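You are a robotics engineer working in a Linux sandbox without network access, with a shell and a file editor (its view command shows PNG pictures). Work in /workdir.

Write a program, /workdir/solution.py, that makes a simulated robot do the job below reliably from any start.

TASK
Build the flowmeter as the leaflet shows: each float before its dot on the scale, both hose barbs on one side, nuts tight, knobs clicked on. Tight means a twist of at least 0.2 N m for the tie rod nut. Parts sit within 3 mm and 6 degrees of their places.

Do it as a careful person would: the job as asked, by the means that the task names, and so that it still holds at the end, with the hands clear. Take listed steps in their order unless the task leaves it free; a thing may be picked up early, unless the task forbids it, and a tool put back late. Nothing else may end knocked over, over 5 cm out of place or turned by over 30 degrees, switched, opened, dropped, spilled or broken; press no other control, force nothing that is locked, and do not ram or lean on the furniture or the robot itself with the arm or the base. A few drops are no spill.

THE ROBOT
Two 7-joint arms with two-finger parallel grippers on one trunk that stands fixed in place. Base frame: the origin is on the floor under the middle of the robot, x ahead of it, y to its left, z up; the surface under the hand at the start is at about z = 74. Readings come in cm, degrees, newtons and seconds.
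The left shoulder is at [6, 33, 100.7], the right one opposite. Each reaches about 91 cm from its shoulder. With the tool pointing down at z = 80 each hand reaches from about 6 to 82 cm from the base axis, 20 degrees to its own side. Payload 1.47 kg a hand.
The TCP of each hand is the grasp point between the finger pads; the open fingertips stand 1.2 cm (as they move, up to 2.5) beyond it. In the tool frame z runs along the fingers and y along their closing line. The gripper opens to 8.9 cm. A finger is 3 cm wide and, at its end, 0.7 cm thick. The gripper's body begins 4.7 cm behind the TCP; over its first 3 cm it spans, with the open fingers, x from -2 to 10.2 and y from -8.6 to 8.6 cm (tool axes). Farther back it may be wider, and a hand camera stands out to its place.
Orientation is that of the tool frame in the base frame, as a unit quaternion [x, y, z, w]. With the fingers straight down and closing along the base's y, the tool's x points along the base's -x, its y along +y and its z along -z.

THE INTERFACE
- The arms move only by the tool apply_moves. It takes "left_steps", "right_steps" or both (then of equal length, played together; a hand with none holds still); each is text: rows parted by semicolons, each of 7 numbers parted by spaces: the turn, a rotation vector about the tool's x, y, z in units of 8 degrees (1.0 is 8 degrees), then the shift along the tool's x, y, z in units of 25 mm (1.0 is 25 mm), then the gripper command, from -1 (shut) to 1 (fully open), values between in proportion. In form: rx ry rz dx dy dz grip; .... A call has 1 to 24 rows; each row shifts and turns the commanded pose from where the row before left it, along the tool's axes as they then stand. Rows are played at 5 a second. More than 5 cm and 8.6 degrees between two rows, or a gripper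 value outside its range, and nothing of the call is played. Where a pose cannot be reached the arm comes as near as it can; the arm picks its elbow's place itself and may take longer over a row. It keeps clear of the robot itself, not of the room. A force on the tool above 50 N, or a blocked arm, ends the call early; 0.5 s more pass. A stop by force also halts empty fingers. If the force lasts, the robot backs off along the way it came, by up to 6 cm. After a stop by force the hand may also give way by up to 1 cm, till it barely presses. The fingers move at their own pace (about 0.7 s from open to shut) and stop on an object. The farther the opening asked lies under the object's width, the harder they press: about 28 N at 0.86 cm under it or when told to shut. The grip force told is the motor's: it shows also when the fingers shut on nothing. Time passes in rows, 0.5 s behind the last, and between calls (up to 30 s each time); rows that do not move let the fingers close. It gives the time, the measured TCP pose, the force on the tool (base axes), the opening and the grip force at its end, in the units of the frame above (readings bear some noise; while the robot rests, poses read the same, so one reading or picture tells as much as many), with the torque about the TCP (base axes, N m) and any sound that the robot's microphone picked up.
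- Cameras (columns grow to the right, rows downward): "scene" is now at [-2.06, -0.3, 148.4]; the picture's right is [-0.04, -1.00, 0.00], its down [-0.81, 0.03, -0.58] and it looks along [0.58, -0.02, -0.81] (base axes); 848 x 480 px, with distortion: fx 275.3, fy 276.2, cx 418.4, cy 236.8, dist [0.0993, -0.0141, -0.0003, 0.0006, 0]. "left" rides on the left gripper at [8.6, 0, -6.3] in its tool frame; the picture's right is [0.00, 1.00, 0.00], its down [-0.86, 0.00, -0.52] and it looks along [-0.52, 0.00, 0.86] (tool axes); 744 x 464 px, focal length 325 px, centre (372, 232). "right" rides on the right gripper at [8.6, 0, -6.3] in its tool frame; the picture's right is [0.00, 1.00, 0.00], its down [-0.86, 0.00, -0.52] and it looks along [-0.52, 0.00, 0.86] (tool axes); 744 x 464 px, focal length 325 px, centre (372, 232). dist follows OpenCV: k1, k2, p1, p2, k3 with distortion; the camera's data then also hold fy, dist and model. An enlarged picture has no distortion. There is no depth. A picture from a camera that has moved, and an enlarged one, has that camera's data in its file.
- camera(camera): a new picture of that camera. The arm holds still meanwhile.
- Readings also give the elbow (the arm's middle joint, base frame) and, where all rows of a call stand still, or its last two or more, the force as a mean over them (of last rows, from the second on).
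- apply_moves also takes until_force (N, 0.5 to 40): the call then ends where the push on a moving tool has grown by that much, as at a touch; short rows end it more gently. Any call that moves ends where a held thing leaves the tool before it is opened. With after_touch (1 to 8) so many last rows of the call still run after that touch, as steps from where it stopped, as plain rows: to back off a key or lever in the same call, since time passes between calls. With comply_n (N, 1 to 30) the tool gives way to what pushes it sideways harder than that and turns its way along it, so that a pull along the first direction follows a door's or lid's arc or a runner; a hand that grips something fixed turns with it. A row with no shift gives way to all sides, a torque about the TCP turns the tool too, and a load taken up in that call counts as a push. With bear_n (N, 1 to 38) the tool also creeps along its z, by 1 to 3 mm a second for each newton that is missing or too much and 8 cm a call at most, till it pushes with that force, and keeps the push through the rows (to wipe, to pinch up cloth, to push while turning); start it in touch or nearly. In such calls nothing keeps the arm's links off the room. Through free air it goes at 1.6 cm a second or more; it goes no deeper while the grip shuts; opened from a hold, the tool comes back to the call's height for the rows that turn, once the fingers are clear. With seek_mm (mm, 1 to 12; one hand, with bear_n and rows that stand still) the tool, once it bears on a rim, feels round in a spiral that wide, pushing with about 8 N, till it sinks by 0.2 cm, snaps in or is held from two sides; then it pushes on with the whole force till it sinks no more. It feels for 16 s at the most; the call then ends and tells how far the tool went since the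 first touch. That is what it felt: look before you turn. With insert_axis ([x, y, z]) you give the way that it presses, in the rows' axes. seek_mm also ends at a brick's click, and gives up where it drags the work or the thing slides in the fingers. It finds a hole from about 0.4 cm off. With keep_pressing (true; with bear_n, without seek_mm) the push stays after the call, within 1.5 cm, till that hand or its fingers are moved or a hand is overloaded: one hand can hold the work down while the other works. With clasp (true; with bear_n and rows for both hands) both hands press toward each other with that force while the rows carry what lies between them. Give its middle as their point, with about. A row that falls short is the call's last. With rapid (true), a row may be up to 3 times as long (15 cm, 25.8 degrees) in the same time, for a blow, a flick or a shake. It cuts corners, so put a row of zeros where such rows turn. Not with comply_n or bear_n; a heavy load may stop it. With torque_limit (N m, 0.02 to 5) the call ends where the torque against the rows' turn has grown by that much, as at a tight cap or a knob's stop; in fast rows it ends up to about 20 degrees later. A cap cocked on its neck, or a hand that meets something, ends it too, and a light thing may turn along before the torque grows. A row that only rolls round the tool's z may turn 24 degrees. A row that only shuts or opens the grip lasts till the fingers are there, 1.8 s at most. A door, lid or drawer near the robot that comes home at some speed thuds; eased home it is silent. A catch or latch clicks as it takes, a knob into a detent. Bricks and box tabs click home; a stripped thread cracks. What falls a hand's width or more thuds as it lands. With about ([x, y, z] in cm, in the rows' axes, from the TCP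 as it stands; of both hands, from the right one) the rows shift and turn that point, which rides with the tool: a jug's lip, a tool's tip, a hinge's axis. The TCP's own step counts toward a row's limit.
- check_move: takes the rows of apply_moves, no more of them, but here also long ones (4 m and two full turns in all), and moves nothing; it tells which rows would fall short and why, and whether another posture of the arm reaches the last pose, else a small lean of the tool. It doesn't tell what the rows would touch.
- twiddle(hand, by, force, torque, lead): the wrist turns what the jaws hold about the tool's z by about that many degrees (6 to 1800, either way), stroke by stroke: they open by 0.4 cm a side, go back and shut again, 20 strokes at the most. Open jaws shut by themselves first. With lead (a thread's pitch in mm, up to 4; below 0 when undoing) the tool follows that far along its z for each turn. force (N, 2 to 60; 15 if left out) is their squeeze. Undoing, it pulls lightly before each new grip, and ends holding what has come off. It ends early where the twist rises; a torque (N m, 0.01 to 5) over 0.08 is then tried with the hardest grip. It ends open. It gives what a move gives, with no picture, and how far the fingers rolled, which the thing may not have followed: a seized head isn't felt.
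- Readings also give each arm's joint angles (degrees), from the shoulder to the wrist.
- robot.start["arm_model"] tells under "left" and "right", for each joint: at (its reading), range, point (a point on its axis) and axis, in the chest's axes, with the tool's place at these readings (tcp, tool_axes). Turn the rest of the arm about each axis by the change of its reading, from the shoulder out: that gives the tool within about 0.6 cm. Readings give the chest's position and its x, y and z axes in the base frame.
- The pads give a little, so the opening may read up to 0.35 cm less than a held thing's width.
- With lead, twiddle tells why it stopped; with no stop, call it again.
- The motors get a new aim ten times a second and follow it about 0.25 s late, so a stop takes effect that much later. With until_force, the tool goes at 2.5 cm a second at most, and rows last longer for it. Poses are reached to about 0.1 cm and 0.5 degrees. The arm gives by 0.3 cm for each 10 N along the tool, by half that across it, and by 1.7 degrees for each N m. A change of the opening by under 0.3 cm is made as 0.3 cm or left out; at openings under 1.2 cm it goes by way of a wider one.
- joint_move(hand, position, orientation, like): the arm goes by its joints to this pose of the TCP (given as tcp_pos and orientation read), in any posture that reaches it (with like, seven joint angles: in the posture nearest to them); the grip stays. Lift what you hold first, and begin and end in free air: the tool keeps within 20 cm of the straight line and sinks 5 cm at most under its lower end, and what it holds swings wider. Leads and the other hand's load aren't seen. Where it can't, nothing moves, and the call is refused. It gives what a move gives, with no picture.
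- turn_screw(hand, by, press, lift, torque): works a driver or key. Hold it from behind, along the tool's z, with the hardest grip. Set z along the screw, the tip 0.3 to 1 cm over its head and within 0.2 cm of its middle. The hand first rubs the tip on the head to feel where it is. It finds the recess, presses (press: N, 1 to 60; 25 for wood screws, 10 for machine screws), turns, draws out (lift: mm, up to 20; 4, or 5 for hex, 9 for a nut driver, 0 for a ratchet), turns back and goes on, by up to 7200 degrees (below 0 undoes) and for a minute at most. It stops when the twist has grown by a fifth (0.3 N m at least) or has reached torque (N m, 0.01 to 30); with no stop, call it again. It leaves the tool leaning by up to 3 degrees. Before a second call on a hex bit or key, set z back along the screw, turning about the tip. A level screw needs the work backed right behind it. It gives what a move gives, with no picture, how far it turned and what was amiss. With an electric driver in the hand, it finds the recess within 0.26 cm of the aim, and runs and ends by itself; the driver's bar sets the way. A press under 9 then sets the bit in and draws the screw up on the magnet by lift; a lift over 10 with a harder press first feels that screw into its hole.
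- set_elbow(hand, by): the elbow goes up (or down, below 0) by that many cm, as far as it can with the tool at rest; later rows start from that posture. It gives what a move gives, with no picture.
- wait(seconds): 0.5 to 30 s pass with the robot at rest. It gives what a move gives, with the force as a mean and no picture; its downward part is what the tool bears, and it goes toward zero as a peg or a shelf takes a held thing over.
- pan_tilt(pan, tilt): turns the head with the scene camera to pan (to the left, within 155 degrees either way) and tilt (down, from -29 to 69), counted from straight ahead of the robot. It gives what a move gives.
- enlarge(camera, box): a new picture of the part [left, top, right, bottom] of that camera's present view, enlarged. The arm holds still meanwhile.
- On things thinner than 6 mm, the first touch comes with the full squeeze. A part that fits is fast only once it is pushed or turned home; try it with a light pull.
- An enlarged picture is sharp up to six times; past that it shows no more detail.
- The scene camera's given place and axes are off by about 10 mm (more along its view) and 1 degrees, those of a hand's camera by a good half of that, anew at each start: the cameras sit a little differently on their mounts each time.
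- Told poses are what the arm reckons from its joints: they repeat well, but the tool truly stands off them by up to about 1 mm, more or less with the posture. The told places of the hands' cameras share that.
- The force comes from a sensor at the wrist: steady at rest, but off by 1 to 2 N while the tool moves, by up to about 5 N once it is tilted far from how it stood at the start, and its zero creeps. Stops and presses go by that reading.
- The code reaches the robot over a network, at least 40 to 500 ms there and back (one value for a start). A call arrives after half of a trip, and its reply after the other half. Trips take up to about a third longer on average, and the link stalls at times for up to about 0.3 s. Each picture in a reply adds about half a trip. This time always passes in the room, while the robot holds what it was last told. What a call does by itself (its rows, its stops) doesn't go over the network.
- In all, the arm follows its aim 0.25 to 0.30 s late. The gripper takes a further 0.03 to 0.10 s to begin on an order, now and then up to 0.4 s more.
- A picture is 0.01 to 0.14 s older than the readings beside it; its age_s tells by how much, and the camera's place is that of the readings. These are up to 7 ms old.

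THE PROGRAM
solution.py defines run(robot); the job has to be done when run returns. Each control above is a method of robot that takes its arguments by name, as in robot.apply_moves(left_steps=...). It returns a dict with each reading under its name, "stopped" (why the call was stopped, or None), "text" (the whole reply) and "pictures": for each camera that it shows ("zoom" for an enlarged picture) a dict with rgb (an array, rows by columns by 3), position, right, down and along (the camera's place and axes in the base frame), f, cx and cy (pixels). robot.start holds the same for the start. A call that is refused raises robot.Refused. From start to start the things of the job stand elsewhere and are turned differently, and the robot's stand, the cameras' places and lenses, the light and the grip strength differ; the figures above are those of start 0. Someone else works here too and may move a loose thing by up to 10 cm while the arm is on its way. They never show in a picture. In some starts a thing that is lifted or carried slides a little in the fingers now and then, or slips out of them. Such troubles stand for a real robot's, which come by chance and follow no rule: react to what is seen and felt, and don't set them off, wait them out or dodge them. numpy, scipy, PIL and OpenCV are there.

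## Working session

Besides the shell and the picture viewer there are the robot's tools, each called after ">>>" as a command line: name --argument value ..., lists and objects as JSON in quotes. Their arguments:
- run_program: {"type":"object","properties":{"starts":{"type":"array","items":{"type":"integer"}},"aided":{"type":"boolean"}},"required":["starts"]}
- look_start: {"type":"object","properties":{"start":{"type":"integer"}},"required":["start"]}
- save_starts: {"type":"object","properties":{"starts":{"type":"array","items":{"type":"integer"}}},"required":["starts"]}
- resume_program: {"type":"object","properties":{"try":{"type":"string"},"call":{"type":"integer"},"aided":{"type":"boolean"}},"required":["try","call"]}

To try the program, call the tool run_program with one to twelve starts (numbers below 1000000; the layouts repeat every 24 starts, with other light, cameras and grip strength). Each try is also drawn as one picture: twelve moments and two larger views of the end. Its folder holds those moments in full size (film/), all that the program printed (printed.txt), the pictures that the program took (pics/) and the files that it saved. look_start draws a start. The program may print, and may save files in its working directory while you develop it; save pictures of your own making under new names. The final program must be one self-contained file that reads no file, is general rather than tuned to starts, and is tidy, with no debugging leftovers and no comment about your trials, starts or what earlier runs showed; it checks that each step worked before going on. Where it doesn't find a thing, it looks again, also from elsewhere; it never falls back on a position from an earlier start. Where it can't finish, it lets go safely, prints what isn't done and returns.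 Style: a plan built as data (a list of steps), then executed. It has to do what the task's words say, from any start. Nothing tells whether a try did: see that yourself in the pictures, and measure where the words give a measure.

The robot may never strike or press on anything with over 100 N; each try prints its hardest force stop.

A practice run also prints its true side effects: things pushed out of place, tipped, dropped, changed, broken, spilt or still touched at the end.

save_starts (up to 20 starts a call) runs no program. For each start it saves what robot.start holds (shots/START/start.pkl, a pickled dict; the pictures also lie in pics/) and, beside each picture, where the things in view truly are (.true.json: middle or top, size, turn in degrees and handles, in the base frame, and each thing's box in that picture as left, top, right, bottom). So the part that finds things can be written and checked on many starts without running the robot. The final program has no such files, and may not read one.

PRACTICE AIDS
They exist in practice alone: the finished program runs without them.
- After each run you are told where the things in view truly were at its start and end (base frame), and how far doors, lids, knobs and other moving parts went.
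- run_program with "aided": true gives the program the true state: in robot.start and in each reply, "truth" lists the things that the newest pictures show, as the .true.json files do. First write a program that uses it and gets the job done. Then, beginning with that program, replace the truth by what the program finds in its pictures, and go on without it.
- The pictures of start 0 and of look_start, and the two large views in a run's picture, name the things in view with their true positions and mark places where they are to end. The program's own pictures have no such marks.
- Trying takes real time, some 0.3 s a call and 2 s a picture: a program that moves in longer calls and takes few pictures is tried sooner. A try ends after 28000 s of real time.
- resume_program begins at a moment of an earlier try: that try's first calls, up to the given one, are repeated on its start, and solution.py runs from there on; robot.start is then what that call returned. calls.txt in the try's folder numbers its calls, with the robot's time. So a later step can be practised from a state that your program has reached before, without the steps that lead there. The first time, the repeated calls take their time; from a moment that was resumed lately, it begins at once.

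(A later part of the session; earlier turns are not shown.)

```bash
cd /workdir; sed -n 271,502p src/06*; cat src/07*
```

```text
        poses[:, :3, 3] = 0
        return flats(spots, veer) @ poses, postures[stage]

    spots = GROUND.reshape(*GROUND_SHAPE, 3)[::2, ::2].reshape(-1, 3) * (1, 1, 0)
    spots = spots[sum(distances(spots)) < np.linalg.norm(end - start) + 45]
    poses, wide = hand_over(spots)[0], Relief(space.cloud, 2.5)
    poses[:, 2, 3] = wide.lift(poses, points[np.unique(np.round(points / 2.5), axis=0, return_index=True)[1]])
    wrists = carry(poses, [-WRIST * Z])[:, 0] - chain.shoulder
    tolls = (1 + 0.4 * (poses[:, 2, 3] - poses[:, 2, 3].min()) + 6 * (wide.at(spots) > TABLE + 0.5)
             + (np.maximum(14 - space.bench.inland(spots), 0) / 4) ** 2
             + (np.maximum(np.linalg.norm(wrists, axis=1) - FULL_STRETCH + 7, 0) / 1.5) ** 2
             + (np.maximum(28 - np.linalg.norm(wrists[:, :2], axis=1), 0) / 2) ** 2)
    line = cheapest_way(spots, tolls, start, end)
    poses, seeds = hand_over(line)
    heights = Relief(space.cloud, 1.25).lift(poses, points) + 1.5
    heights[[0, -1]] = np.maximum(heights[[0, -1]], (arm.aim[2, 3], goal[2, 3]))
    ramps = 2 * np.linalg.norm(line[1] - line[0]) * np.abs(np.arange(len(line))[:, None] - np.arange(len(line)))
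    poses[:, 2, 3] = (heights - ramps).max(1)
    postures, strain = chain.solve(poses, seeds)
    if np.isinf(strain).any() or np.abs(np.diff(postures, axis=0)).max() > 20 or any(
            space.arm_gap(chain, posture) < 1.5 for posture in postures[::6]):
        return None
    return [[poses[0]], list(poses[1:]), [goal]]


def tow(rod, bearing, length):
    """How the base moves when the rod at x = rod is drawn along a straight way: the rest follows like a trailer."""
    lag = np.degrees(2 * np.arctan(np.tan(np.radians(bearing / 2)) * np.exp(-length / 16.5)))
    return flat(rod, 0, 0, bearing) @ shift(length * np.sign(rod)) @ turn(Z, -lag) @ shift(-rod)


TOW_LENGTHS = np.arange(2, 21, 2)
TOWS = grid(RODS, range(-105, 106, 15), TOW_LENGTHS)
TOW_MOTIONS = np.array([tow(*row) for row in TOWS])
FOOTPRINT = Box((-11, 11), (-5, 5), (-1, 1))


class Planner:
    """Chooses hands, holds and poses. It avoids hand poses near the shunned ones, which have led to setbacks."""

    def __init__(self, bench, arms):
        self.bench, self.arms, self.shunned = bench, arms, []

    def space(self, *without):
        return Space(self.bench, self.arms, without)

    def nearest_arm(self, point):
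        return min(self.arms, key=lambda arm: np.linalg.norm(arm.chain.shoulder - point))

    def transfer(self, thing, goal, asides=(0,)):
        """The best way for one hand to bring a thing to a goal, or None."""
        space, start, end = self.space(thing), Site.of_thing(thing), Site.of_goal(goal, thing.kind)
        foot = max(TABLE, carry(thing.pose, thing.kind.shape.cloud)[:, 2].min())
        floors = foot + LEDGES if thing.fallen or any(asides) else [TABLE]
        ways = [way for floor, aside in grid(floors, asides) for way in grips(thing, goal, floor, aside)]
        best, bound, options = None, 25.0, []
        if not ways:
            return None
        for arm in self.arms:
            rated = []
            for site, column in ((start, 2), (end, 3)):
                poses = np.concatenate([way[column] for way in ways])
                cuts = np.cumsum([len(way[column]) for way in ways])[:-1]
                rated.append(zip(*(np.split(values, cuts) for values in (poses, *site.rate(arm, poses, self.shunned)))))
            options += [(way[0] + 0.4 * arm.parked, arm, way[1], *ends) for way, *ends in zip(ways, *rated)]
        options.sort(key=lambda option: option[0] + option[3][2].min() + option[4][2].min())
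        for cost, arm, hold, picks, places in options:
            if cost + picks[2].min() + places[2].min() >= bound:
                break
            placing, place = end.cheapest(space, arm, *places, bound - cost - picks[2].min())
            if place is not None:
                picking, pick = start.cheapest(space, arm, *picks, bound - cost - placing)
                if pick is not None:
                    bound = cost + placing + picking
                    best = Transfer(bound, arm, thing, hold, pick, place, goal)
        return best

    def placing(self, arm, goal):
        """The best pose in which a hand lets go of its load at a goal, or None."""
        poses, site = goal.poses @ inverse(arm.load.pose), replace(Site.of_goal(goal, arm.load.kind), least_gap=-0.25)
        poses = poses[lean_of(poses) < goal.lean + 10]
        if len(poses):
            return site.cheapest(self.space(), arm, poses, *site.rate(arm, poses, self.shunned), np.inf)[1]
        return None

    def lookout(self, arm, point, suits=None):
        """A pose of the hand for a close look at a point. suits tells which directions from it to the eye will do."""
        poses = np.concatenate([frame(point + height * Z) @ SPINS @ turn(Y, 180 + pitch) @ shift(z=-2.5)
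                                for pitch, height in grid((-30, -15, 0, 15, 30), (2.5, 6))])
        if suits:
            poses = poses[suits(unit((poses @ MOUNT)[:, :3, 3] - point))]
        site = Site(arm.opening, 0.0, point, 35, 0.8)
        _, pose = site.cheapest(self.space(), arm, poses, *site.rate(arm, poses, self.shunned + [arm.aim]), np.inf)
        if pose is None:
            raise Setback("there is no room for a close look")
        return pose

    def dragging(self, thing):
        """How shut fingertips on a thing may drag it away from what hems it in: the arm, its pose and the way."""
        space, cloud = self.space(thing), carry(thing.pose, thing.kind.shape.cloud)
        way = max(DRAGS, key=lambda way: min(8, self.bench.inland(thing.middle + way)) / 2 + sum(
            space.gap(thing.kind.shape, frame(share * way) @ thing.pose, cloud[:, 2].min() + 0.2)
            for share in (0.1, 0.2, 0.4, 0.7, 1)))
        amid = np.linalg.norm((cloud - thing.middle)[:, :2], axis=1) < thing.kind.shape.high[0] + 0.1
        top = np.append(thing.middle[:2], cloud[amid, 2].max())
        poses = np.concatenate([frame(top + ahead * unit(way)) @ SPINS @ turn(Y, 180 + pitch) @ shift(z=-fingertip(0))
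                                for ahead, pitch in grid((0, 0.4, 0.9), (0, 15, -15, 30, -30))])
        site, options = Site(0.0, LOOK_HEIGHT, top, 15), []
        for arm in self.arms:
            postures, costs = site.rate(arm, poses, self.shunned)
            costs += site.rate(arm, frame(way) @ poses, ())[1] + 2 * np.abs(poses[:, :3, 1] @ unit(way))
            options.append((*site.cheapest(space, arm, poses, postures, costs, 30.0), arm))
        _, pose, arm = min(options, key=lambda option: option[0])
        if pose is None:
            raise Setback(f"there is no way to get at the {thing.kind.name}")
        return arm, pose, way

    # -- halts on the table

    def halts(self, thing, stance, arms, keep_out=np.zeros((0, 3)), drop=0.0):
        """Goals on bare parts of the table where a thing may be put down, the handiest for these arms first."""
        bench, shape = self.bench, thing.kind.shape
        spots = GROUND[bench.bare & (bench.inland(GROUND) > 3)][::5]
        headings = range(0, 360 if stance == 90 or not thing.kind.round else 1, 30)
        poses = np.array([resting(thing.kind, stance, 0, 0, heading) for heading in headings])
        length = (shape.high - shape.middle) * (Z if thing.kind.round else X)
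        spine = carry(poses, shape.middle + np.outer(spaced(-1, 1, 3 / length.sum()), length)) + spots[:, None, None]
        taken = cKDTree(np.vstack([bench.cloud([thing])[::3], keep_out])[:, :2])
        room = np.minimum(taken.query(spine[..., :2])[0] - shape.high[1], bench.inland(spine) - 2).min(-1)
        costs = 0.3 * np.maximum(0, 8 - room.max(1)) ** 1.5 + 0.02 * np.linalg.norm(spots - thing.middle, axis=1)
        for arm in arms:
            costs += ((np.linalg.norm((spots - arm.chain.shoulder)[:, :2], axis=1) - 50) / 12) ** 2
        costs[room.max(1) < 2] = np.inf
        for _ in range(8):
            if np.isfinite(costs).any():
                best = np.argmin(costs)
                costs[np.linalg.norm(spots - spots[best], axis=1) < 6] = np.inf
                roomy = shift(*spots[best, :2], drop) @ poses[room[best] >= np.clip(room[best].max() - 1, 2, 4)]
                yield Goal(np.concatenate([spun(thing.kind, pose) for pose in roomy]), firm=not drop)

    def detour(self, thing, goal):
        """A transfer on the table after which a part can be brought to its goal, or None."""
        now, was = stance_of(thing.pose), thing.pose
        arms = [self.nearest_arm(point) for point in (thing.middle, goal.poses[0, :3, 3])]
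        asides = next((asides for asides in ((0,), (-1, 1))
                       if self.transfer(thing, Goal(spun(thing.kind, was)), asides)), None)
        if thing.kind in PLATES or not asides:
            return None
        for stance in [now] if any(asides) else {0: [0], 90: [90, 0], 180: [90, 180]}[now]:
            drop = 0.7 * (stance != now and thing.kind in SMALL)
            for halt in self.halts(thing, stance, arms, drop=drop):
                options, groups = [], min(6, len(halt.poses)) if stance == 90 or not thing.kind.round else 1
                for poses in np.array_split(halt.poses, groups):
                    if first := self.transfer(thing, replace(halt, poses=poses), asides):
                        thing.pose = shift(z=-drop) @ first.place @ first.hold
                        second = self.transfer(thing, goal)
                        thing.pose = was
                        if second or now == 180 or any(asides):
                            options.append((first.cost + (second.cost if second else 25), first))
                if options:
                    return min(options, key=lambda option: option[0])[1]
        return None

    def clearing(self, thing, toward, keep_out):
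        """A transfer that takes a thing off the ground that is to be kept free, or None."""
        arms = [self.nearest_arm(point) for point in (thing.middle, toward)]
        transfers = (self.transfer(thing, halt) for halt in self.halts(thing, stance_of(thing.pose), arms, keep_out))
        return next(filter(None, transfers), None)

    # -- drawing the base within reach

    def remoteness(self, poses):
        """For poses of the base: a cost for its rods, columns and slots being far from the arms that serve them."""
        def beyond(points, reach, source=None):
            away = [np.linalg.norm((carry(poses, points) - arm.chain.shoulder)[..., :2], axis=-1)
                    for arm in ([self.nearest_arm(source.middle)] if source else self.arms)]
            return (np.maximum(np.min(away, axis=0) - reach, 0) ** 2).sum(-1)

        return (beyond(grid(RODS, [0], [0]), 61.5) + beyond(grid(COLUMNS, [0], [0]), 72, self.bench.one(RACK))
                + beyond(grid([0], (-SLOT, SLOT), [0]), 64, self.bench.one(STAND)))

    def tow_series(self, base):
        """Series of one or two rows of TOWS that are worth their effort, the best first, with the things they sweep."""
        others = [thing for thing in self.bench.things if thing is not base and not thing.on]
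        outlines = [1.5 * np.unique(np.round(carry(thing.pose, thing.kind.shape.cloud) * (1, 1, 0) / 1.5), axis=0)
                    for thing in others]
        points, firsts = np.vstack(outlines) + TABLE * Z, np.cumsum([0] + [len(outline) for outline in outlines[:-1]])
        tolls = np.array([5 if thing.kind.colour else 12 if thing.kind is BLOCK else 1e4 for thing in others])

        def gaps(poses):
            return np.minimum.reduceat(FOOTPRINT.distance(carry(inverse(poses), points)), firsts, axis=-1)

        def onward(pose, swept):
            """For each tow from a pose: where the base ends, the things swept by then, and the cost of both."""
            poses = pose @ TOW_MOTIONS
            over_the_rim = self.bench.inland(carry(poses, FOOTPRINT.surface(30))).min(1) < 1.5
            hits = np.column_stack([gaps(poses) < margins, over_the_rim]).reshape(-1, len(TOW_LENGTHS), len(others) + 1)
            hits = np.logical_or.accumulate(hits, axis=1).reshape(len(poses), -1)
            swept = swept | hits[:, :-1]
            return poses, swept, self.remoteness(poses) + swept @ tolls + 1e4 * hits[:, -1]

        margins = np.minimum([10 if thing.kind is LEAFLET else 2.5 for thing in others], gaps(base.pose) - 0.5)
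        series, efforts, worth = [], 3 + 0.1 * TOWS[:, 2], self.remoteness(base.pose) - 3
        for first, (pose, swept, cost) in enumerate(zip(*onward(base.pose, False))):
            if swept @ tolls + efforts[first] < worth and cost < 1e4:
                _, both, costs = onward(pose, swept)
                second = np.argmin(costs + efforts)
                series += [(cost + efforts[first], [first], swept),
                           (costs[second] + efforts[first] + efforts[second], [first, second], both[second])]
        return [(TOWS[rows], [thing for thing, hit in zip(others, swept) if hit])
                for cost, rows, swept in sorted(series, key=lambda entry: entry[0]) if cost < worth]

    def course(self, base):
        """The next tow that brings the base nearer, or None if there is no need or no way."""
        space = self.space()
        for tows, swept in self.tow_series(base)[:20]:
            rod = Thing(ROD, base.pose @ shift(tows[0, 0]))
            way = carry(base.pose @ tow(*tows[0]), tows[0, 0] * X) - rod.pose[:3, 3]
            poses = np.concatenate([begin for _, _, begin, _ in grips(rod, Goal(spun(ROD, rod.pose), lean=50))])
            site, options = replace(Site.of_thing(rod), raised=ROD_LOOK_HEIGHT), []
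            for arm in self.arms:
                postures, costs = site.rate(arm, poses, self.shunned)
                costs += site.rate(arm, shift(*way) @ poses, ())[1]
                options.append((*site.cheapest(space, arm, poses, postures, costs, 30.0), arm))
            _, grip, arm = min(options, key=lambda option: option[0])
            if grip is not None:
                passed = [base.pose]
                for x, bearing, length in tows:
                    passed += [passed[-1] @ tow(x, bearing, part) for part in spaced(0, length, 2)]
                ground = carry(np.array(passed), FOOTPRINT.surface(2.0) * (1.1, 1.2, 0)).reshape(-1, 3)
                return Course(*tows[0], arm, grip, swept, ground)
        return None


# ---------------------------------------------------------------- the arms

class Link:
    """The robot's controls, its latest readings and the sounds that it has heard."""

    def __init__(self, robot):
        self.robot, self.readings, self.sounds = robot, dict(robot.start), ""

    def call(self, control, **arguments):
        try:
            reply = getattr(self.robot, control)(**arguments)
        except self.robot.Refused as refusal:
            raise Setback(f"{control} was refused: {refusal}") from refusal
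        self.readings.update(reply)
        self.sounds += str(reply.get("heard", ""))
        return reply

    def clicked(self):
        return "snap" in self.sounds or "click" in self.sounds


class Arm:
    """One arm with its gripper and camera."""

    def __init__(self, link, side):
        self.link, self.side = link, side
        start = link.readings
        self.chain = Chain(start["arm_model"][side],
                           frame(start["chest position"], np.transpose(start["chest axes"])))
        self.mount, self.table, self.lens = MOUNT, None, None
        self.aim, self.opening = self.pose, FULL_OPENING  # what it was last told
        self.load = None   # the thing in the fingers, posed in the tool frame
        self.tries = 0     # how often the load has been taken to a seat
        self.perch = None  # the height from which the hand went down to work
        self.parked = False

    def read(self, name):
        return np.array(self.link.readings[f"{self.side}_{name}"], float)

    @property
    def pose(self):
        return frame(self.read("tcp_pos"), Rotation.from_quat(self.read("orientation")).as_matrix())

    @property
    def posture(self):
        return self.read("joint angles")

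    @property
    def width(self):
        return float(self.read("width"))

    def holds(self, kind):
        """Whether the fingers have stopped on a thing of that kind's width."""
        return kind.width - min(0.35, kind.width / 2) < self.width < kind.width + 0.25

    def play(self, targets, **options):
        """Moves by one row to each target. Tells why it was stopped, if it was."""
        for first in range(0, len(targets), 24):
            rows = []
            for target in targets[first:first + 24]:
                change, self.aim = inverse(self.aim) @ target, target
                row = *rotation_vector(change) / 8, *change[:3, 3] / 2.5, 2 * self.opening / FULL_OPENING - 1
                rows.append(" ".join(f"{number:.6f}" for number in row))
            try:
                stopped = self.link.call("apply_moves", **{f"{self.side}_steps": ";".join(rows)}, **options)["stopped"]
            except Setback:
                self.aim = self.pose
                raise
            if stopped:
                self.aim = self.pose
                return stopped
        return None

    def rows_along(self, poses, step):
        """Evenly spaced targets from the present aim through the poses."""
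        poses = [self.aim, *poses]
        marks = np.cumsum([0] + [max(np.divide(apart(a, b), (step, 8))) + 1e-9 for a, b in zip(poses, poses[1:])])
        places = np.interp(spaced(0, marks[-1], 1)[1:], marks, np.arange(len(poses)))
        return [between(poses[k], poses[k + 1], place - k)
                for place, k in zip(places, np.minimum(places.astype(int), len(poses) - 2))]

    def follow(self, *legs, step=4.5):
        """Moves through free air along legs of poses, with a short halt at each corner."""
        start, targets = self.aim, []
        for leg in legs:
            if len(leg) > 1 or max(np.divide(apart(self.aim, leg[0]), (0.05, 0.3))) > 1:
                targets += [self.aim] * bool(targets) + self.rows_along(leg, step)
                self.aim = targets[-1]
        self.aim = start
        stopped = self.play(targets)
        distance, angle = apart(self.aim, self.pose)
        self.aim = self.pose
        if stopped or distance > 0.7 or angle > 3:
            raise Setback(f"the {self.side} hand did not arrive: {stopped or 'it fell short'}")

    def rise(self, height):
        self.follow([shift(z=height) @ self.aim], step=0.6)

    def back_off(self):
        """Lifts the hand straight up to where it came down from."""
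        perch, self.perch = self.perch, None
        if perch and perch > self.aim[2, 3]:
            self.rise(perch - self.aim[2, 3])

    def settle(self, goal, point):
        """Goes to a pose, and trims what is left of the error at a point that rides with the tool."""
        self.follow([goal], step=1.5)
        for _ in range(3):
            error = carry(goal, point) - carry(self.pose, point)
            if np.linalg.norm(error[:2]) < 0.055:
                break
            self.play([shift(*error[:2]) @ self.aim])

    def feel(self, goal, force, step):
        """Moves until the push on the tool has grown by that force. Tells whether it did."""
        return bool(self.play(self.rows_along([goal], step), until_force=force))

    def grip(self, opening):
        self.opening = opening
        self.play([self.aim])

    def raise_elbow(self):
        """Brings the elbow back up if it has wandered to a side."""
        if abs(self.posture[2]) > 30:
            self.link.call("set_elbow", hand=self.side, by=25)
            self.aim = self.pose

    def camera_at(self, pose):
        return Camera(pose @ self.mount, *self.lens)

    def snap(self, point=None, span=None):
        """A picture: the whole of the camera's view, or enlarged to show span cm around a point."""
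        if point is None:
            picture = Picture(self.link.call("camera", camera=self.side)["pictures"][self.side], self.table)
            self.table, self.lens = picture.table, (picture.f, picture.centre, picture.size)
            return picture
        camera = self.camera_at(self.pose)
        half = camera.size * np.clip(span * camera.scale(point) / camera.size[1], 1 / 6, 1) / 2
        middle = np.clip(camera.project(point), half, camera.size - half)
        box = [int(round(edge)) for edge in (*(middle - half), *(middle + half))]
        return Picture(self.link.call("enlarge", camera=self.side, box=box)["pictures"]["zoom"], self.table)

    def look(self, point=None, span=None):
        """A new view, with the fingers in its way."""
        picture = self.snap(point, span)
        return View(picture, self.pose @ self.mount, [(fingers(round(self.width, 2)), self.pose)])

    def held(self):
        """The load as a list of (shape, pose) pairs."""
        return [(self.load.kind.shape, self.pose @ self.load.pose)] if self.load else []

    def calibrate(self):
        """Finds how the camera sits on the hand from the look of the fingers. Gives a wide view, taken first."""
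        wide, pose, width = self.snap(), self.pose, self.width
        self.mount, _ = calibrate([(wide, width)])
        for opening in (3.5, 2.5, 4.5):
            self.grip(opening)
            close = self.snap(carry(self.pose, 1.2 * Z), 5.5)
            self.mount, support = calibrate([(wide, width), (close, self.width)])
            if support > 0.6:
                return View(wide, pose @ self.mount, [(fingers(width), pose)])
        self.mount = MOUNT
        raise Setback(f"the {self.side} camera does not show the fingers clearly")
```

```bash
cd /workdir; cat src/08* src/10*
```

```text
# ---------------------------------------------------------------- moving about, and looking for things

HIGH = TABLE + 32
NEARBY = spaced(-2, 2, 0.2)


class Cell:
    """The two arms at the bench. One of them works while the other is parked."""

    def __init__(self, robot):
        self.link = Link(robot)
        self.arms = [Arm(self.link, side) for side in ("left", "right")]
        self.bench = Bench()
        self.planner = Planner(self.bench, self.arms)
        self.ahead = robot.start["head pan, tilt"][0]
        self.watch = None  # where the latest work was done

    def carriers(self):
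        return [arm for arm in self.arms if arm.load]

    def travel(self, arm, goal, opening=None):
        """Takes a hand to a pose by a free way, once the other one is parked. An empty one gets that opening."""
        for other in self.arms:
            if other is not arm:
                self.park(other)
        arm.parked, arm.perch = False, None
        self.move_over(arm, goal, arm.opening if arm.load or opening is None else opening)
        arm.perch = goal[2, 3]

    def move_over(self, arm, goal, opening):
        space = self.planner.space()
        distance, angle = apart(arm.aim, goal)
        widest = arm.load.kind.width if arm.load else max(opening, arm.opening)
        if distance < 2.5 and angle < 9 and space.under_way(goal, widest, arm.load) > 0.3:
            arm.opening = opening
            arm.follow([goal], step=1.5)
            return
        arm.raise_elbow()
        legs = arm.load and low_route(space, arm, goal) or plan_route(space, arm, goal, widest)
        log("route", len(legs[1]), [round(leg[-1][2, 3] - TABLE, 1) for leg in legs]) if arm.load else None  # DEV
        arm.opening = opening
        arm.follow(*legs, step=2.0 if arm.load else 4.5)

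    def park(self, arm):
        if not arm.parked:
            bearing = self.ahead + 80 * np.sign(arm.chain.shoulder[1])
            spot = flat(*arm.chain.shoulder[:2], HIGH, bearing) @ shift(42) @ turn(X, 180)
            self.move_over(arm, spot, arm.opening)
            arm.parked = True

    def viewpoints(self, arm):
        """Poses over the table from which the hand's camera looks down."""
        poses = np.array([flat(*arm.chain.shoulder[:2], height, bearing) @ shift(reach) @ turn(Y, -lean) @ turn(X, 180)
                          for bearing, reach, lean, height in grid(range(-120, 121, 15), (28, 40, 52, 64), (10, 40),
                                                                   [HIGH])])
        poses = poses[self.bench.inland(poses[:, :3, 3] + 22 * unit(poses[:, :3, 0] * (1, 1, 0))) > 0]
        return poses[arm.chain.solve(poses)[1] < 1.5] if len(poses) else poses

    def survey(self, done, near=None, views=(), limit=7):
        """Looks at the table from one place after another, most of all near a point, until done(views) holds."""
        views, cells = list(views), GROUND.reshape(*GROUND_SHAPE, 3)[::4, ::4].reshape(-1, 3)
        for count in range(limit + 1):
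            if views:
                self.bench.update(views)
            if (result := done(views)) or count == limit:
                return result
            reach = np.min([np.linalg.norm((cells - arm.chain.shoulder)[:, :2], axis=1) for arm in self.arms], axis=0)
            worth = (reach < 88) * np.clip(1 + self.bench.inland(cells) / 12, 0, 1)
            if near is not None:
                worth *= 0.01 + np.exp(-0.5 * (np.linalg.norm((cells - near)[:, :2], axis=1) / 12) ** 2)
            for view in views:
                seen = view.lookup(view.colours, cells) * (view.scale(cells) > 5)
                worth *= np.select([seen == TAN, seen > 0], [0.05, 0.5], 1)
            options = []
            for arm in self.carriers() or self.arms:
                clear = ~arm.camera_at(np.eye(4)).silhouette([(fingers(1.5), np.eye(4))], 10)
                for pose in self.viewpoints(arm):
                    camera = arm.camera_at(pose)
                    gain = worth @ (camera.lookup(clear, cells) * np.clip(camera.scale(cells) - 5, 0, 3))
                    fresh = all(np.linalg.norm(camera.eye - view.eye) > 9 for view in views)
                    options.append((gain * fresh * (1 - 0.2 * arm.parked), arm, pose))
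            _, arm, pose = max(options, key=lambda option: option[0], default=(0, None, None))
            if arm is None:
                raise Setback("the table is not in sight")
            self.travel(arm, pose, 1.5)
            views.append(arm.look().behind(arm.held()))

    def look_at(self, arm, point, suits=None):
        """A wide view from near a point, and from another side than the earlier ones."""
        self.planner.shunned.append(self.planner.lookout(arm, point, suits))
        self.travel(arm, self.planner.shunned[-1], 2.5)
        return arm.look()

    def study(self, kind, view, point):
        """Measures from two more sides a fallen round part that a view shows toward a point. Gives it, or None."""
        arm, (colour, height), close = self.planner.nearest_arm(point), kind.beacon, []
        for reach in (height, 0):
            back, earlier = view.eye - point, view
            points = point + grid(NEARBY, NEARBY, spaced(-2.5, 2.5 + reach, 0.2)) @ [X, Y, back / back[2]]
            focus = np.maximum(points.mean(0), (-np.inf, -np.inf, TABLE + height))
            view = self.look_at(arm, focus, lambda ways: angle_between(ways, back) > 30)
            point = crossing([earlier, view], colour, self.bench.decoys(kind), points)
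            if point is None:
                return None
            close.append(arm.look(point, 7 if kind.colour else 24))
        others = placed(thing for thing in self.bench.near(point) if thing.on or not thing.kind.colour)
        found = fit_fallen([view.behind(others) for view in close], kind, point)
        log("study", kind.name, found, carry(found.pose, kind.shape.middle), round(angle_between(found.pose[:3, 2], Z)), told(self, kind))  # DEV
        return self.bench.add_fallen(kind, found.pose) if found.support > 0.6 else None

    def search(self, kind, limit=7):
        """Looks for one more thing of a kind, first where the latest work was done. Gives it, or None."""
        known, tried, near = self.bench.loose(kind), [], self.watch
        among_things = kind.round and near is not None and not self.carriers()

        def found(views):
            loose = self.bench.loose(kind)
            if len(loose) > len(known):
                return next(thing for thing in loose if thing not in known)
            points = self.bench.suspects(views[-1], kind) if among_things and views else []
            points = [point for point in points if all(np.linalg.norm(point - other) > 2.5 for other in tried)]
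            for point in sorted(points, key=lambda point: np.linalg.norm((point - near)[:2]))[:2]:
                tried.append(point)
                with suppress(Setback):
                    if thing := self.study(kind, views[-1], point):
                        return thing
            return None

        views = []
        if among_things:
            with suppress(Setback):
                views.append(self.look_at(self.planner.nearest_arm(near), np.append(near[:2], TABLE + 14)))
        return self.survey(found, near, views, limit)

    def accounted_for(self, kind):
        """Whether all things of a kind are known: loose, in a hand or built in."""
        return self.bench.count(kind) + sum(arm.load.kind is kind for arm in self.carriers()) >= STOCK[kind]

    def need(self, kind):
        """The loose things of a kind, searched for if none is known."""
        if not self.bench.loose(kind) and not self.search(kind):
            self.bench.forget(*(thing for thing in self.bench.things if thing.lost and thing.kind.round))
            raise Setback(f"no {kind.name} is to be found")
        return self.bench.loose(kind)

    def refit(self, thing, views, doubt=FLAT_DOUBT, pivot=None):
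        """Measures a large thing anew in close views. If they do not show it there, it counts as lost."""
        others = [other for other in self.bench.near(thing.middle) if thing not in (other, other.on)]
        found = fit([view.behind(placed(others)) for view in views], self.bench.whole(thing), thing.pose, doubt,
                    (0, 0, 0.15, 0.25, 0.25, 0), pivot, tries=2)
        log("refit", thing.kind.name, found, inverse(thing.pose) @ found.pose)  # DEV
        if found.support < 0.45 or found.tested < 100:
            thing.lost = True
            raise Setback(f"the {thing.kind.name} is not where it was")
        self.bench.move(thing, found.pose)

    def neighbours(self, thing):
        """What a thing stands on and what else stands there, as (shape, pose) pairs."""
        return placed(other for other in self.bench.things if other is not thing and thing.on in (other, other.on))

    def inspect(self, arm, thing):
        """Measures a thing from above before it is taken. Gives it as it is now known."""
        kind = thing.kind
        if kind.colour and not thing.on and not thing.fallen:
            return self.identify(arm, thing)
        wide = arm.look()
        if thing.on or not kind.round:
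            self.refit(thing.on or thing, [wide])
        if kind.round:
            others, top = self.neighbours(thing), carry(thing.pose, kind.zone[1] * Z)
            found = fit([wide.behind(others), arm.look(top, 6).behind(others)], kind.shape, thing.pose,
                        (0.5, 0.5, 0, 0, 0, 0), (0, 0, 0.05, 1.5, 1.5, 2 * thing.fallen), frame(thing.middle))
            log("inspect", kind.name, found, inverse(thing.pose) @ found.pose)  # DEV
            if found.support < 0.55:
                self.bench.forget(thing)
                raise Setback(f"the {kind.name} is not where it was")
            thing.pose = found.pose
        return thing

    def identify(self, arm, thing):
        """Tells which small part on the bare table is under the hand, and how it rests."""
        view, middle = arm.look(thing.middle, 11), thing.middle
        seen = [(other, hull) for other, hull in self.bench.note_small(view)
                if other.kind.colour == thing.kind.colour and np.linalg.norm(other.middle - middle) < 4]
        if seen:
            other, hull = min(seen, key=lambda pair: np.linalg.norm(pair[0].middle - middle))
            kind, found = examine(view, other, hull)
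            log("examine", kind and kind.name, found, found and found.pose, told(self, thing.kind))  # DEV
            if found and found.support > 0.55:
                other.kind, other.pose = kind, found.pose
                return other
        self.bench.forget(*self.bench.small_at(middle))
        if fallen := self.study(thing.kind, view, middle):
            return fallen
        self.bench.things.append(replace(thing, lost=True))
        raise Setback(f"the {thing.kind.name} is not where it was")


# ---------------------------------------------------------------- the plan

@dataclass
class Step:
    name: str
    skill: callable
    seat: Seat = None


ATTEMPTS = 12
PLAN = [
    Step("look round", Builder.look_round),
    Step("base within reach", Builder.draw_near),
    *(Step(f"seal cup {n}", Builder.install, Seat(CUP, (x, 0, FLOOR), DECK, DECK, drop=0.35, firm=False))
      for n, x in enumerate(COLUMNS, 1)),
    *(Step(f"flow tube {n}", Builder.install, Seat(TUBE, (x, 0, 2.6), 4.5, 4.5, into=CUP, lean=40))
      for n, x in enumerate(COLUMNS, 1)),
    *(Step(f"float {n}", Builder.drop_float, Seat(None, (x, 0, 5.2), 13.1, 13.1, 0.85, TUBE, 7.3, firm=False, push=5))
      for n, x in enumerate(COLUMNS, 1)),
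    *(Step(f"float stop {n}", Builder.install, Seat(STOP, (x, 0, 12.4), 13.1, 13.1, 0.45, TUBE))
      for n, x in enumerate(COLUMNS, 1)),
    Step("tube guard", Builder.install, Seat(GUARD, (0, -SLOT, FLOOR), DECK, DECK, lean=50, push=4)),
    Step("scale plate", Builder.install, Seat(SCALE, (0, SLOT, FLOOR), DECK, DECK, lean=50, push=4)),
    Step("valve block", Builder.install, Seat(BLOCK, (0, 0, SHOULDER), ROD_TOP, SHOULDER, lean=40, push=6)),
    *(Step(f"nut {n}", Builder.screw_on, Seat(NUT, (x, 0, 15.7), ROD_TOP, ROD_TOP, drop=0.7, lean=1, push=4))
      for n, x in enumerate(RODS, 1)),
    *(Step(f"knob {n}", Builder.click_on, Seat(KNOB, (x, 0, 16.15), 17.1, 16.5, into=BLOCK, drop=0.35, lean=1))
      for n, x in enumerate(COLUMNS, 1)),
    Step("stand back", Builder.stand_back),
]


def carry_out(builder, step):
    """Does a step, and begins it anew after each setback. Tells whether it is done."""
    builder.planner.shunned = []
    mark(builder, step)  # DEV
    for attempt in range(ATTEMPTS):
        try:
            if attempt:
                builder.recover()
            if step.seat is None:
                step.skill(builder)
                return True
            if not builder.bench.occupant(step.seat):
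                step.skill(builder, step.seat)
            builder.confirm(step.seat)
            return True
        except Setback as setback:
            print(f"{step.name}: {setback}")
    return False


def run(robot):
    builder = Builder(robot)
    steps = begin(builder, PLAN)  # DEV
    for number, step in enumerate(steps):
        if not carry_out(builder, step):
            builder.give_up()
            print("Not done:", ", ".join(step.name for step in PLAN[number:]))
            return
    print("The flowmeter is built.")
```

```bash
cd /workdir; cat src/09*
```

```text
# ---------------------------------------------------------------- taking, placing and fastening

SEARCH = ((0, 0), (0.12, 0), (-0.12, 0), (0, 0.12), (0, -0.12), (0.24, 0), (-0.24, 0))
NUT_PITCH_MM, NUT_TORQUE_NM = 1.25, 0.3
PLATE_TILT, PLATE_PLAY = 8.0, 1.3
KNOB_PRESS = 34.0


class Handler(Cell):
    """Takes things up and puts them down. Whatever goes wrong raises Setback."""

    def fetch(self, things, *planners):
        """Takes one of the things after a close look, by the first planner that finds a transfer. Gives that."""
        def choose(things):
            for planner in planners:
                if transfers := list(filter(None, map(planner, things))):
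                    return min(transfers, key=lambda transfer: transfer.cost)
            if things[0].kind.round:
                self.drag_out(things[0])
            raise Setback(f"there is no way to move the {kind.name}")

        kind, shunned = things[0].kind, len(self.planner.shunned)
        transfer = choose(things)
        for _ in range(4):
            arm, self.watch = transfer.arm, transfer.thing.middle
            self.planner.shunned.append(transfer.pick)
            self.travel(arm, shift(z=LOOK_HEIGHT) @ transfer.pick, kind.opening)
            thing = self.inspect(arm, transfer.thing)
            del self.planner.shunned[shunned:]
            if thing.kind is not kind:
                raise Setback(f"what seemed a {kind.name} is a {thing.kind.name}")
            transfer = choose([thing])
            log("plan", transfer)  # DEV
            distance, angle = apart(arm.aim, shift(z=LOOK_HEIGHT) @ transfer.pick)
            if transfer.arm is arm and distance < 2.5 and angle < 17:
                self.grasp(transfer)
                return transfer
        raise Setback(f"no hold on the {kind.name} is settled on")

    def drag_out(self, thing):
        """Bears on a part that cannot be taken with the shut fingertips, and drags it toward open ground."""
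        thing.lost = True
        arm, pose, way = self.planner.dragging(thing)
        log("drag", thing.kind.name, arm.side, pose, way)  # DEV
        self.planner.shunned.append(pose)
        self.travel(arm, shift(z=2.5) @ pose, 0.0)
        self.bench.forget(thing)
        self.watch = thing.middle + way
        if arm.feel(shift(z=-0.8) @ pose, 3, 0.2):
            arm.play(arm.rows_along([frame(way) @ arm.aim], 0.3), bear_n=3)
            arm.aim = arm.pose

    def close_on(self, arm, pose, kind):
        """Comes straight down to a pose and shuts the fingers on a thing of that kind."""
        self.planner.shunned.append(pose)
        opening = arm.opening
        arm.follow([shift(z=arm.perch - pose[2, 3] - 1) @ pose], step=1.5)
        if arm.feel(pose, 6, 0.4):
            raise Setback(f"the fingers met something on their way down to the {kind.name}")
        arm.settle(pose, fingertip(kind.width) * Z)
        arm.grip(0.0)
        log("grip", kind.name, arm.width, arm.read("gripper_force"), arm.read("force"))  # DEV
        if not arm.holds(kind):
            arm.grip(opening)
            raise Setback(f"the fingers did not close on the {kind.name}")

    def grasp(self, transfer):
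        arm, kind = transfer.arm, transfer.thing.kind
        if self.planner.space(transfer.thing).at_work(transfer.pick, kind.opening) < 0.4:
            arm.grip(kind.release)
        if kind.colour or transfer.thing.fallen:
            self.bench.forget(transfer.thing)
        self.close_on(arm, transfer.pick, kind)
        origin = (inverse(arm.pose) @ transfer.pick @ transfer.hold)[:3, 3] * (1, 0, 1)
        arm.load, arm.tries = Thing(kind, frame(origin, transfer.hold[:3, :3])), 0
        self.bench.forget(transfer.thing)
        stopped = arm.feel(shift(z=LOOK_HEIGHT if transfer.thing.on else 2.0) @ arm.aim, 15, 0.5)
        self.check_load(arm)
        if stopped:
            self.let_go(arm).on = transfer.thing.on
            raise Setback(f"the {kind.name} does not come away")

    def check_load(self, arm):
        if not arm.holds(arm.load.kind):
            raise Setback(f"the {arm.load.kind.name} has slipped out of the fingers")

    def measure_hold(self, arm, views):
        """Finds how the load sits in the fingers, where it may have slid down. A rubber cup is squashed there."""
        kind, rigid = arm.load.kind, arm.pose @ arm.load.pose
        squash = np.diag([1, (arm.width + 0.03) / (2 * CUP.shape.high[1]), 1, 1]) if kind is CUP else np.eye(4)
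        views = [view.behind(placed(thing for thing in self.bench.things if thing.kind is BASE or thing.seat))
                 for view in views]
        pivot = frame(carry(arm.pose, (fingertip(kind.width) - 0.7) * Z), rigid[:3, :3])

        def search(sunk, along, up, angle, tries):
            found = fit(views, kind.shape, shift(z=-sunk) @ rigid @ squash, (along, 0, up, 0, angle, 0),
                        (0, 0.05, 0, 0.7, 0, 0.3 * (not kind.round)), pivot, tries)
            log("hold", kind.name, found, inverse(rigid @ squash) @ found.pose)  # DEV
            return found

        best = prefer(search(0, 0.3, 0.3, 4, 3), search(0.5, 0.6, 1.0, 8, 6), 0.03)
        if best.support < 0.65:
            best = prefer(best, search(0, 1.0, 1.2, 20, 6), 0.03)
        if best.support < 0.35:
            raise Setback(f"the {kind.name} does not show in the fingers")
        arm.load.pose = inverse(arm.pose) @ best.pose @ inverse(squash)

    def find_mouth(self, base, seat, view):
        """Where the mouth of the cup or tube at a seat is."""
        taker = next(thing for thing in self.bench.riders(base)
                     if thing.kind is seat.into and thing.seat and thing.seat.place[0] == seat.place[0])
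        found = fit([view.behind(self.neighbours(taker))], taker.kind.shape, taker.pose, (0.3, 0.3, 0, 0, 0, 0))
        log("mouth", taker.kind.name, found, inverse(taker.pose) @ found.pose)  # DEV
        if found.support < 0.35:
            raise Setback(f"the {taker.kind.name} does not show in its place")
        return carry(found.pose, taker.kind.shape.high[2] * Z)

    def take_aim(self, arm, goal, target):
        """Holds the load just above its target and measures both. Gives the target as corrected."""
        kind, across = arm.load.kind, target[:3, 1]
        aside = 4.0 * (kind is BLOCK and goal.seat is not None)
        sideways = aside * across * np.sign(across @ (arm.chain.shoulder - target[:3, 3]))
        self.travel(arm, frame(sideways + goal.hover * Z) @ target @ inverse(arm.load.pose))
        self.check_load(arm)
        near_end = 0 if kind.round else (kind.shape.high[0] - 1) * np.sign(arm.load.pose[0, 0])
        views = [arm.look(), arm.look(carry(arm.pose @ arm.load.pose, near_end * X) - sideways / 2, 7 + aside)]
        if kind not in PLATES:
            self.measure_hold(arm, views)
        if goal.seat:
            base, views = self.bench.one(BASE), [view.behind(arm.held()) for view in views]
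            on_base = inverse(base.pose) @ target
            self.refit(base, views)
            target = base.pose @ on_base
            if goal.seat.into in (CUP, TUBE):
                target[:2, 3] = self.find_mouth(base, goal.seat, views[1])[:2]
        return target

    def lead_in(self, arm, goal, target):
        """Starts a plate in its slot, corner first, however it has slid or swung in the fingers. Tells if it did.

        The corner feels for the deck beside the slot, dips into the slot and feels for its end. That tells how the
        plate hangs, so that it can be turned level.
        """
        plate = arm.load
        end = np.sign(carry(inverse(plate.pose), fingertip(0) * Z)[0])
        to_corner = shift(end * plate.kind.shape.high[0])
        slot_end = target @ shift(z=goal.entry) @ to_corner

        def corner():
            return (inverse(slot_end) @ arm.pose @ plate.pose @ to_corner)[:3, 3]

        def hold_corner(aside, height):
            tilted = slot_end @ shift(-end * PLATE_PLAY, aside, height) @ turn(Y, end * PLATE_TILT)
            arm.settle(tilted @ inverse(plate.pose @ to_corner), (plate.pose @ to_corner)[:3, 3])

        hold_corner(0.55 * np.sign(goal.seat.place[1]), 1.8)
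        if not arm.feel(shift(z=-3.0) @ arm.aim, 3, 0.13):
            raise Setback(f"the {plate.kind.name} does not touch the base where it should")
        log("  square", corner(), arm.read("force"))  # DEV
        plate.pose = inverse(arm.pose) @ shift(z=-corner()[2]) @ arm.pose @ plate.pose
        arm.rise(0.5)
        hold_corner(0, 0.4)
        if arm.feel(shift(z=-0.9) @ arm.aim, 3, 0.12):
            log("  lead-in stopped", corner())  # DEV
            return False
        if not arm.feel(frame(2.2 * PLATE_PLAY * end * slot_end[:3, 0]) @ arm.aim, 2.5, 0.12):
            log("  lead-in found no end", corner())  # DEV
            return False
        log("  lead-in", corner(), end, arm.read("force"), arm.read("moment"))  # DEV
        beyond, _, depth = corner()
        swung = np.degrees((beyond - 0.1 * end) / plate.kind.shape.high[2])
        pivot = slot_end @ shift(z=depth)
        if arm.feel(pivot @ turn(Y, -end * PLATE_TILT - swung) @ inverse(pivot) @ arm.aim, 4, 0.15):
            log("  levelling stopped", corner())  # DEV
            return False
        plate.pose = inverse(arm.pose) @ shift(z=pivot[2, 3] - (arm.pose @ plate.pose)[2, 3]) @ arm.pose @ plate.pose
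        return True

    def insert(self, arm, goal, target):
        """Feels the load down to the target, giving way where it wedges. Tells whether it got there."""
        tool = target @ inverse(arm.load.pose)
        if np.linalg.norm((tool - arm.aim)[:2, 3]) > 0.6:
            arm.follow([shift(z=goal.hover) @ tool], step=1.5)
        at_rest = arm.read("force")
        if arm.load.kind not in PLATES or not goal.seat:
            arm.settle(shift(z=goal.entry + 0.45) @ tool, arm.load.pose[:3, 3])
        elif not self.lead_in(arm, goal, target):
            return False
        tip = arm.load.pose[:3, 3]
        height = carry(arm.pose, tip)[2] - target[2, 3]
        for _ in range(4):
            arm.feel(shift(z=-height - 0.3 * goal.firm) @ arm.aim, goal.push, 0.12)
            self.check_load(arm)
            height, push = carry(arm.pose, tip)[2] - target[2, 3], (arm.read("force") - at_rest) * (1, 1, 0)
            log("  felt", carry(arm.pose, tip) - target[:3, 3], arm.read("force") - at_rest)  # DEV
            if height < goal.slack or height > goal.entry - 0.3 or np.linalg.norm(push) < 1:
                break
            arm.play([frame(0.07 * unit(push)) @ arm.aim])
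        return height < goal.slack

    def deliver(self, arm, goal):
        """Lowers the load into its place at a goal, and keeps hold of it. Gives the pose that it was aimed at."""
        place = self.planner.placing(arm, goal)
        if place is None:
            raise Setback(f"there is no way to bring the {arm.load.kind.name} to its place")
        self.planner.shunned.append(place)
        target, self.watch = place @ arm.load.pose, place[:3, 3]
        for along, across in SEARCH:
            target = self.take_aim(arm, goal, target)
            if self.insert(arm, goal, frame(along * np.cross(place[:3, 1], Z) + across * place[:3, 1]) @ target):
                return target
            arm.back_off()
        raise Setback(f"the {arm.load.kind.name} does not go in")

    def let_go(self, arm):
        """Opens the fingers and lifts them clear. Gives the thing as it is thought to stand."""
        thing = Thing(arm.load.kind, arm.pose @ arm.load.pose)
        arm.load = None
        self.bench.things.append(thing)
        arm.grip(thing.kind.release)
        arm.rise(3.0)
        return thing

    def set_down(self, arm, halt):
        self.deliver(arm, halt)
        thing = self.let_go(arm)
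        thing.pose = shift(z=TABLE - carry(thing.pose, thing.kind.shape.cloud)[:, 2].min()) @ thing.pose

    def put_away(self, arm):
        """Sets the load down on a free spot, the way up that it is held."""
        held = Thing(arm.load.kind, arm.pose @ arm.load.pose)
        upright = frame(rotation=arm.load.pose[:3, :3])
        for halt in self.planner.halts(held, stance_of(FINGERS_DOWN @ upright), [arm]):
            if self.planner.placing(arm, halt) is not None:
                return self.set_down(arm, halt)
        raise Setback(f"there is no room to put down the {held.kind.name}")

    def recover(self):
        """Gets the hands clear after a setback, and looks for whatever has gone missing."""
        slipped = None
        for arm in self.arms:
            if arm.load and not arm.holds(arm.load.kind):
                slipped, arm.load, self.watch = arm.load.kind, None, arm.pose[:3, 3]
            arm.back_off()
        for kind in STOCK:
            if kind is slipped or not self.accounted_for(kind):
                self.search(kind)
        for arm in self.carriers():
            if arm.tries != 1 and arm.load.kind not in PLATES:
                self.put_away(arm)

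    def give_up(self):
        """Frees the hands and parks them, as far as that can be done."""
        for arm in self.arms:
            with suppress(Setback):
                arm.back_off()
                if arm.load and arm.holds(arm.load.kind):
                    self.put_away(arm)
            with suppress(Setback):
                if arm.load:
                    arm.feel(shift(z=TABLE - arm.aim[2, 3]) @ arm.aim, 3, 0.4)
                    self.let_go(arm)
                self.park(arm)


class Builder(Handler):
    """The skills that the plan's steps name. Each one checks its work and raises Setback if it has failed."""

    def look_round(self):
        """Calibrates the hands' cameras and finds the things of the job."""
        views = [arm.calibrate() for arm in self.arms if arm.mount is MOUNT]
        self.survey(lambda _: all(map(self.accounted_for, STOCK)) and self.bench.dots, views=views)
        self.need(BASE)

    def draw_near(self):
        """Draws the base within easy reach by its tie rods, first moving aside whatever is in the way."""
        for _ in range(14):
            base, = self.need(BASE)
            course = self.planner.course(base)
            if course is None:
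                break
            if course.in_the_way:
                clearing = partial(self.planner.clearing, toward=base.middle, keep_out=course.ground)
                transfer = self.fetch(course.in_the_way[:1], clearing)
                self.set_down(transfer.arm, transfer.goal)
            else:
                self.tow(base, course)

    def tow(self, base, course):
        arm, rod, on_base, self.watch = course.arm, course.rod * X, inverse(base.pose) @ course.grip, base.middle
        log("tow", course.rod, course.bearing, course.length, arm.side, lean_of(course.grip))  # DEV
        self.travel(arm, shift(z=ROD_LOOK_HEIGHT) @ course.grip, ROD.opening)
        self.refit(base, [arm.look()])
        self.close_on(arm, base.pose @ on_base, ROD)
        start = arm.pose
        way = carry(base.pose @ tow(course.rod, course.bearing, course.length), rod) - carry(base.pose, rod)
        try:
            stopped = arm.feel(frame(way) @ arm.aim, 25, 0.45)
        finally:
            self.bench.move(base, base.pose @ tow(course.rod, course.bearing, apart(start, arm.pose)[0]))
            arm.grip(ROD.release)
        arm.back_off()
        self.refit(base, [arm.look()], (0.8, 0.8, 0, 0, 0, 20), base.pose @ frame(rod))
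        if stopped:
            raise Setback("the base met something on its way")

    def place(self, seat):
        """Puts a part into its seat, fetching it unless a hand still holds it. Gives the arm and the part's aim."""
        for _ in range(5):
            base, = self.need(BASE)
            goal = seat_goal(seat, base.pose)
            for arm in self.carriers():
                arm.tries += 1
                return arm, self.deliver(arm, goal)
            things = self.need(seat.kind)
            transfer = self.fetch([thing for thing in things if thing.on is base] or things,
                                  partial(self.planner.transfer, goal=goal), partial(self.planner.detour, goal=goal))
            if transfer.goal is not goal:
                self.set_down(transfer.arm, transfer.goal)
        raise Setback(f"the {seat.kind.name} does not come to stand as it should")

    def book(self, thing, seat):
        """Notes a part as built in."""
        base = self.bench.one(BASE)
        spin = heading_of(base.pose[:3, :3].T @ thing.pose[:3, 0]) if thing.kind.round else 0
        thing.pose, thing.on, thing.seat, thing.fallen = base.pose @ flat(*seat.place, spin), base, seat, False

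    def sight_part(self, arm, thing):
        """Looks for a part at its seat. Tells whether it is in it, and gives its pose if it shows elsewhere nearby."""
        kind, seated = thing.kind, thing.pose
        middle = carry(seated, (kind.shape.middle if kind in FLOATS else kind.shape.high)[2] * Z)
        view = arm.look(middle, 7) if kind.round else arm.look()
        if kind in FLOATS:
            share = (view.lookup(view.picture.classify(1.5), carry(seated, kind.shape.cloud)) == kind.colour).mean()
            log("float", share)  # DEV
            return share > 0.2, None
        view, yaw = view.behind(self.neighbours(thing)), 0.5 * (not kind.round)
        best = fit([view], kind.shape, seated, (0.15, 0.15, 0.15, 0, 0, 0), (0, 0, 0, 1.5, 1.5, yaw), seated)
        log("verify", kind.name, best, inverse(seated) @ best.pose)  # DEV
        if best.support < 0.7:
            best = prefer(best, fit([view], kind.shape, seated @ shift(z=0.7), (0.6, 0.6, 0.8, 6, 6, 0),
                                    (0, 0, 0, 0, 0, yaw), seated, 5), 0.15)
            log("wide", kind.name, best, inverse(seated) @ best.pose)  # DEV
        if best.support < 0.55:
            return False, None
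        distance, angle = apart(seated, best.pose)
        return distance < 0.35 and angle < 5, best.pose

    def check_seat(self, thing):
        """As sight_part, but from other sides too if need be."""
        (base,), seat, found = self.need(BASE), thing.seat, None
        arm = min(self.arms, key=lambda arm: np.linalg.norm(arm.pose[:3, 3] - thing.middle))
        top = carry(base.pose, (*seat.place[:2], max(seat.mouth, seat.place[2] + thing.kind.shape.high[2])))
        facing = (lambda ways: np.abs(ways @ base.pose[:3, 1]) > 0.33) if thing.kind in PLATES else None
        for look in range(3):
            if look or facing or np.linalg.norm(arm.pose[:3, 3] - top) > 9:
                self.refit(base, [self.look_at(arm, top, facing)])
            sits, pose = self.sight_part(arm, thing)
            if sits:
                return True, pose
            found = found if pose is None else pose
        return False, found

    def confirm(self, seat):
        """Checks that a part sits in its seat. If not, it counts as loose again."""
        thing = self.bench.occupant(seat)
        sits, pose = self.check_seat(thing)
        if sits:
            return
        if pose is not None:
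            thing.pose, thing.seat = pose, None
            raise Setback(f"the {thing.kind.name} does not sit right")
        self.bench.forget(thing)
        found = self.search(thing.kind, limit=4)
        if found is None:
            print(f"The {thing.kind.name} was felt to go in, but it does not show clearly.")
            self.bench.things.append(thing)
        elif np.linalg.norm(found.middle - thing.middle) < 0.35 and angle_between(found.pose[:3, 2], Z) < 5:
            self.book(found, seat)
        else:
            raise Setback(f"the {thing.kind.name} has fallen off")

    def install(self, seat):
        arm, _ = self.place(seat)
        self.book(self.let_go(arm), seat)

    def drop_float(self, seat):
        """Installs the float that has the colour of the scale's dot behind that tube."""
        if not self.survey(lambda _: self.bench.dots, self.need(SCALE)[0].middle):
            raise Setback("the dots on the scale cannot be read")
        seat = replace(seat, kind=self.bench.dots[seat.place[0]])
        if not self.accounted_for(seat.kind):
            fallen_in = Thing(seat.kind, np.eye(4))
            self.book(fallen_in, seat)
            if self.check_seat(fallen_in)[0]:
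                self.bench.things.append(fallen_in)
                return
        self.install(seat)

    def screw_on(self, seat):
        """Starts a nut on its rod, centres the hand on the rod, and turns until the twist has risen."""
        arm, target = self.place(seat)
        nut, arm.load, stopped = arm.load, None, None
        log("nut hold", nut.pose)  # DEV
        for angle in (240, 1440, 1440, 1440, 1440, 1440):
            stopped = self.link.call("twiddle", hand=arm.side, by=angle, force=20, torque=NUT_TORQUE_NM,
                                     lead=NUT_PITCH_MM)["stopped"]
            arm.aim, arm.opening = arm.pose, arm.width
            log("twiddle", extra(self.link.readings), (arm.pose @ nut.pose - target)[:3, 3], arm.pose[:2, 3] - target[:2, 3])  # DEV
            if stopped or (arm.pose @ nut.pose)[2, 3] < target[2, 3] - seat.drop - 0.5:
                break
            arm.follow([flat(*target[:2, 3], arm.aim[2, 3], heading_of(arm.aim[:3, 0])) @ turn(X, 180)])
        arm.load = nut
        thing = self.let_go(arm)
        if "twist" not in (stopped or ""):
            self.bench.forget(thing)
            raise Setback("the nut has not become tight")
        self.book(thing, seat)

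    def click_on(self, seat):
        """Sets a knob on its stem and presses it with the shut fingers until it is heard to snap on."""
        self.link.sounds = ""
        arm, target = self.place(seat)
        thing = self.let_go(arm)
        thing.on = self.bench.one(BASE)
        on_top = frame(carry(target, KNOB.shape.high[2] * Z), arm.aim[:3, :3]) @ shift(z=-fingertip(0))
        arm.grip(0.0)
        arm.follow([shift(z=0.8) @ on_top], step=1.0)
        at_rest = arm.read("force")
        arm.feel(shift(z=-1.2) @ on_top, 6, 0.12)
        for _ in range(14):
            push = arm.read("force") - at_rest
            log("press", self.link.sounds, arm.pose[:3, 3] - on_top[:3, 3], push)  # DEV
            if self.link.clicked() or push[2] > KNOB_PRESS or arm.play([shift(*0.03 * push[:2], -0.3) @ arm.aim]):
                break
        arm.follow([shift(z=2.0) @ on_top], step=1.0)
        arm.grip(KNOB.release)
        if not self.link.clicked():
            raise Setback("the knob has not clicked on")
        self.book(thing, seat)

    def stand_back(self):
        for arm in self.arms:
            self.park(arm)
```

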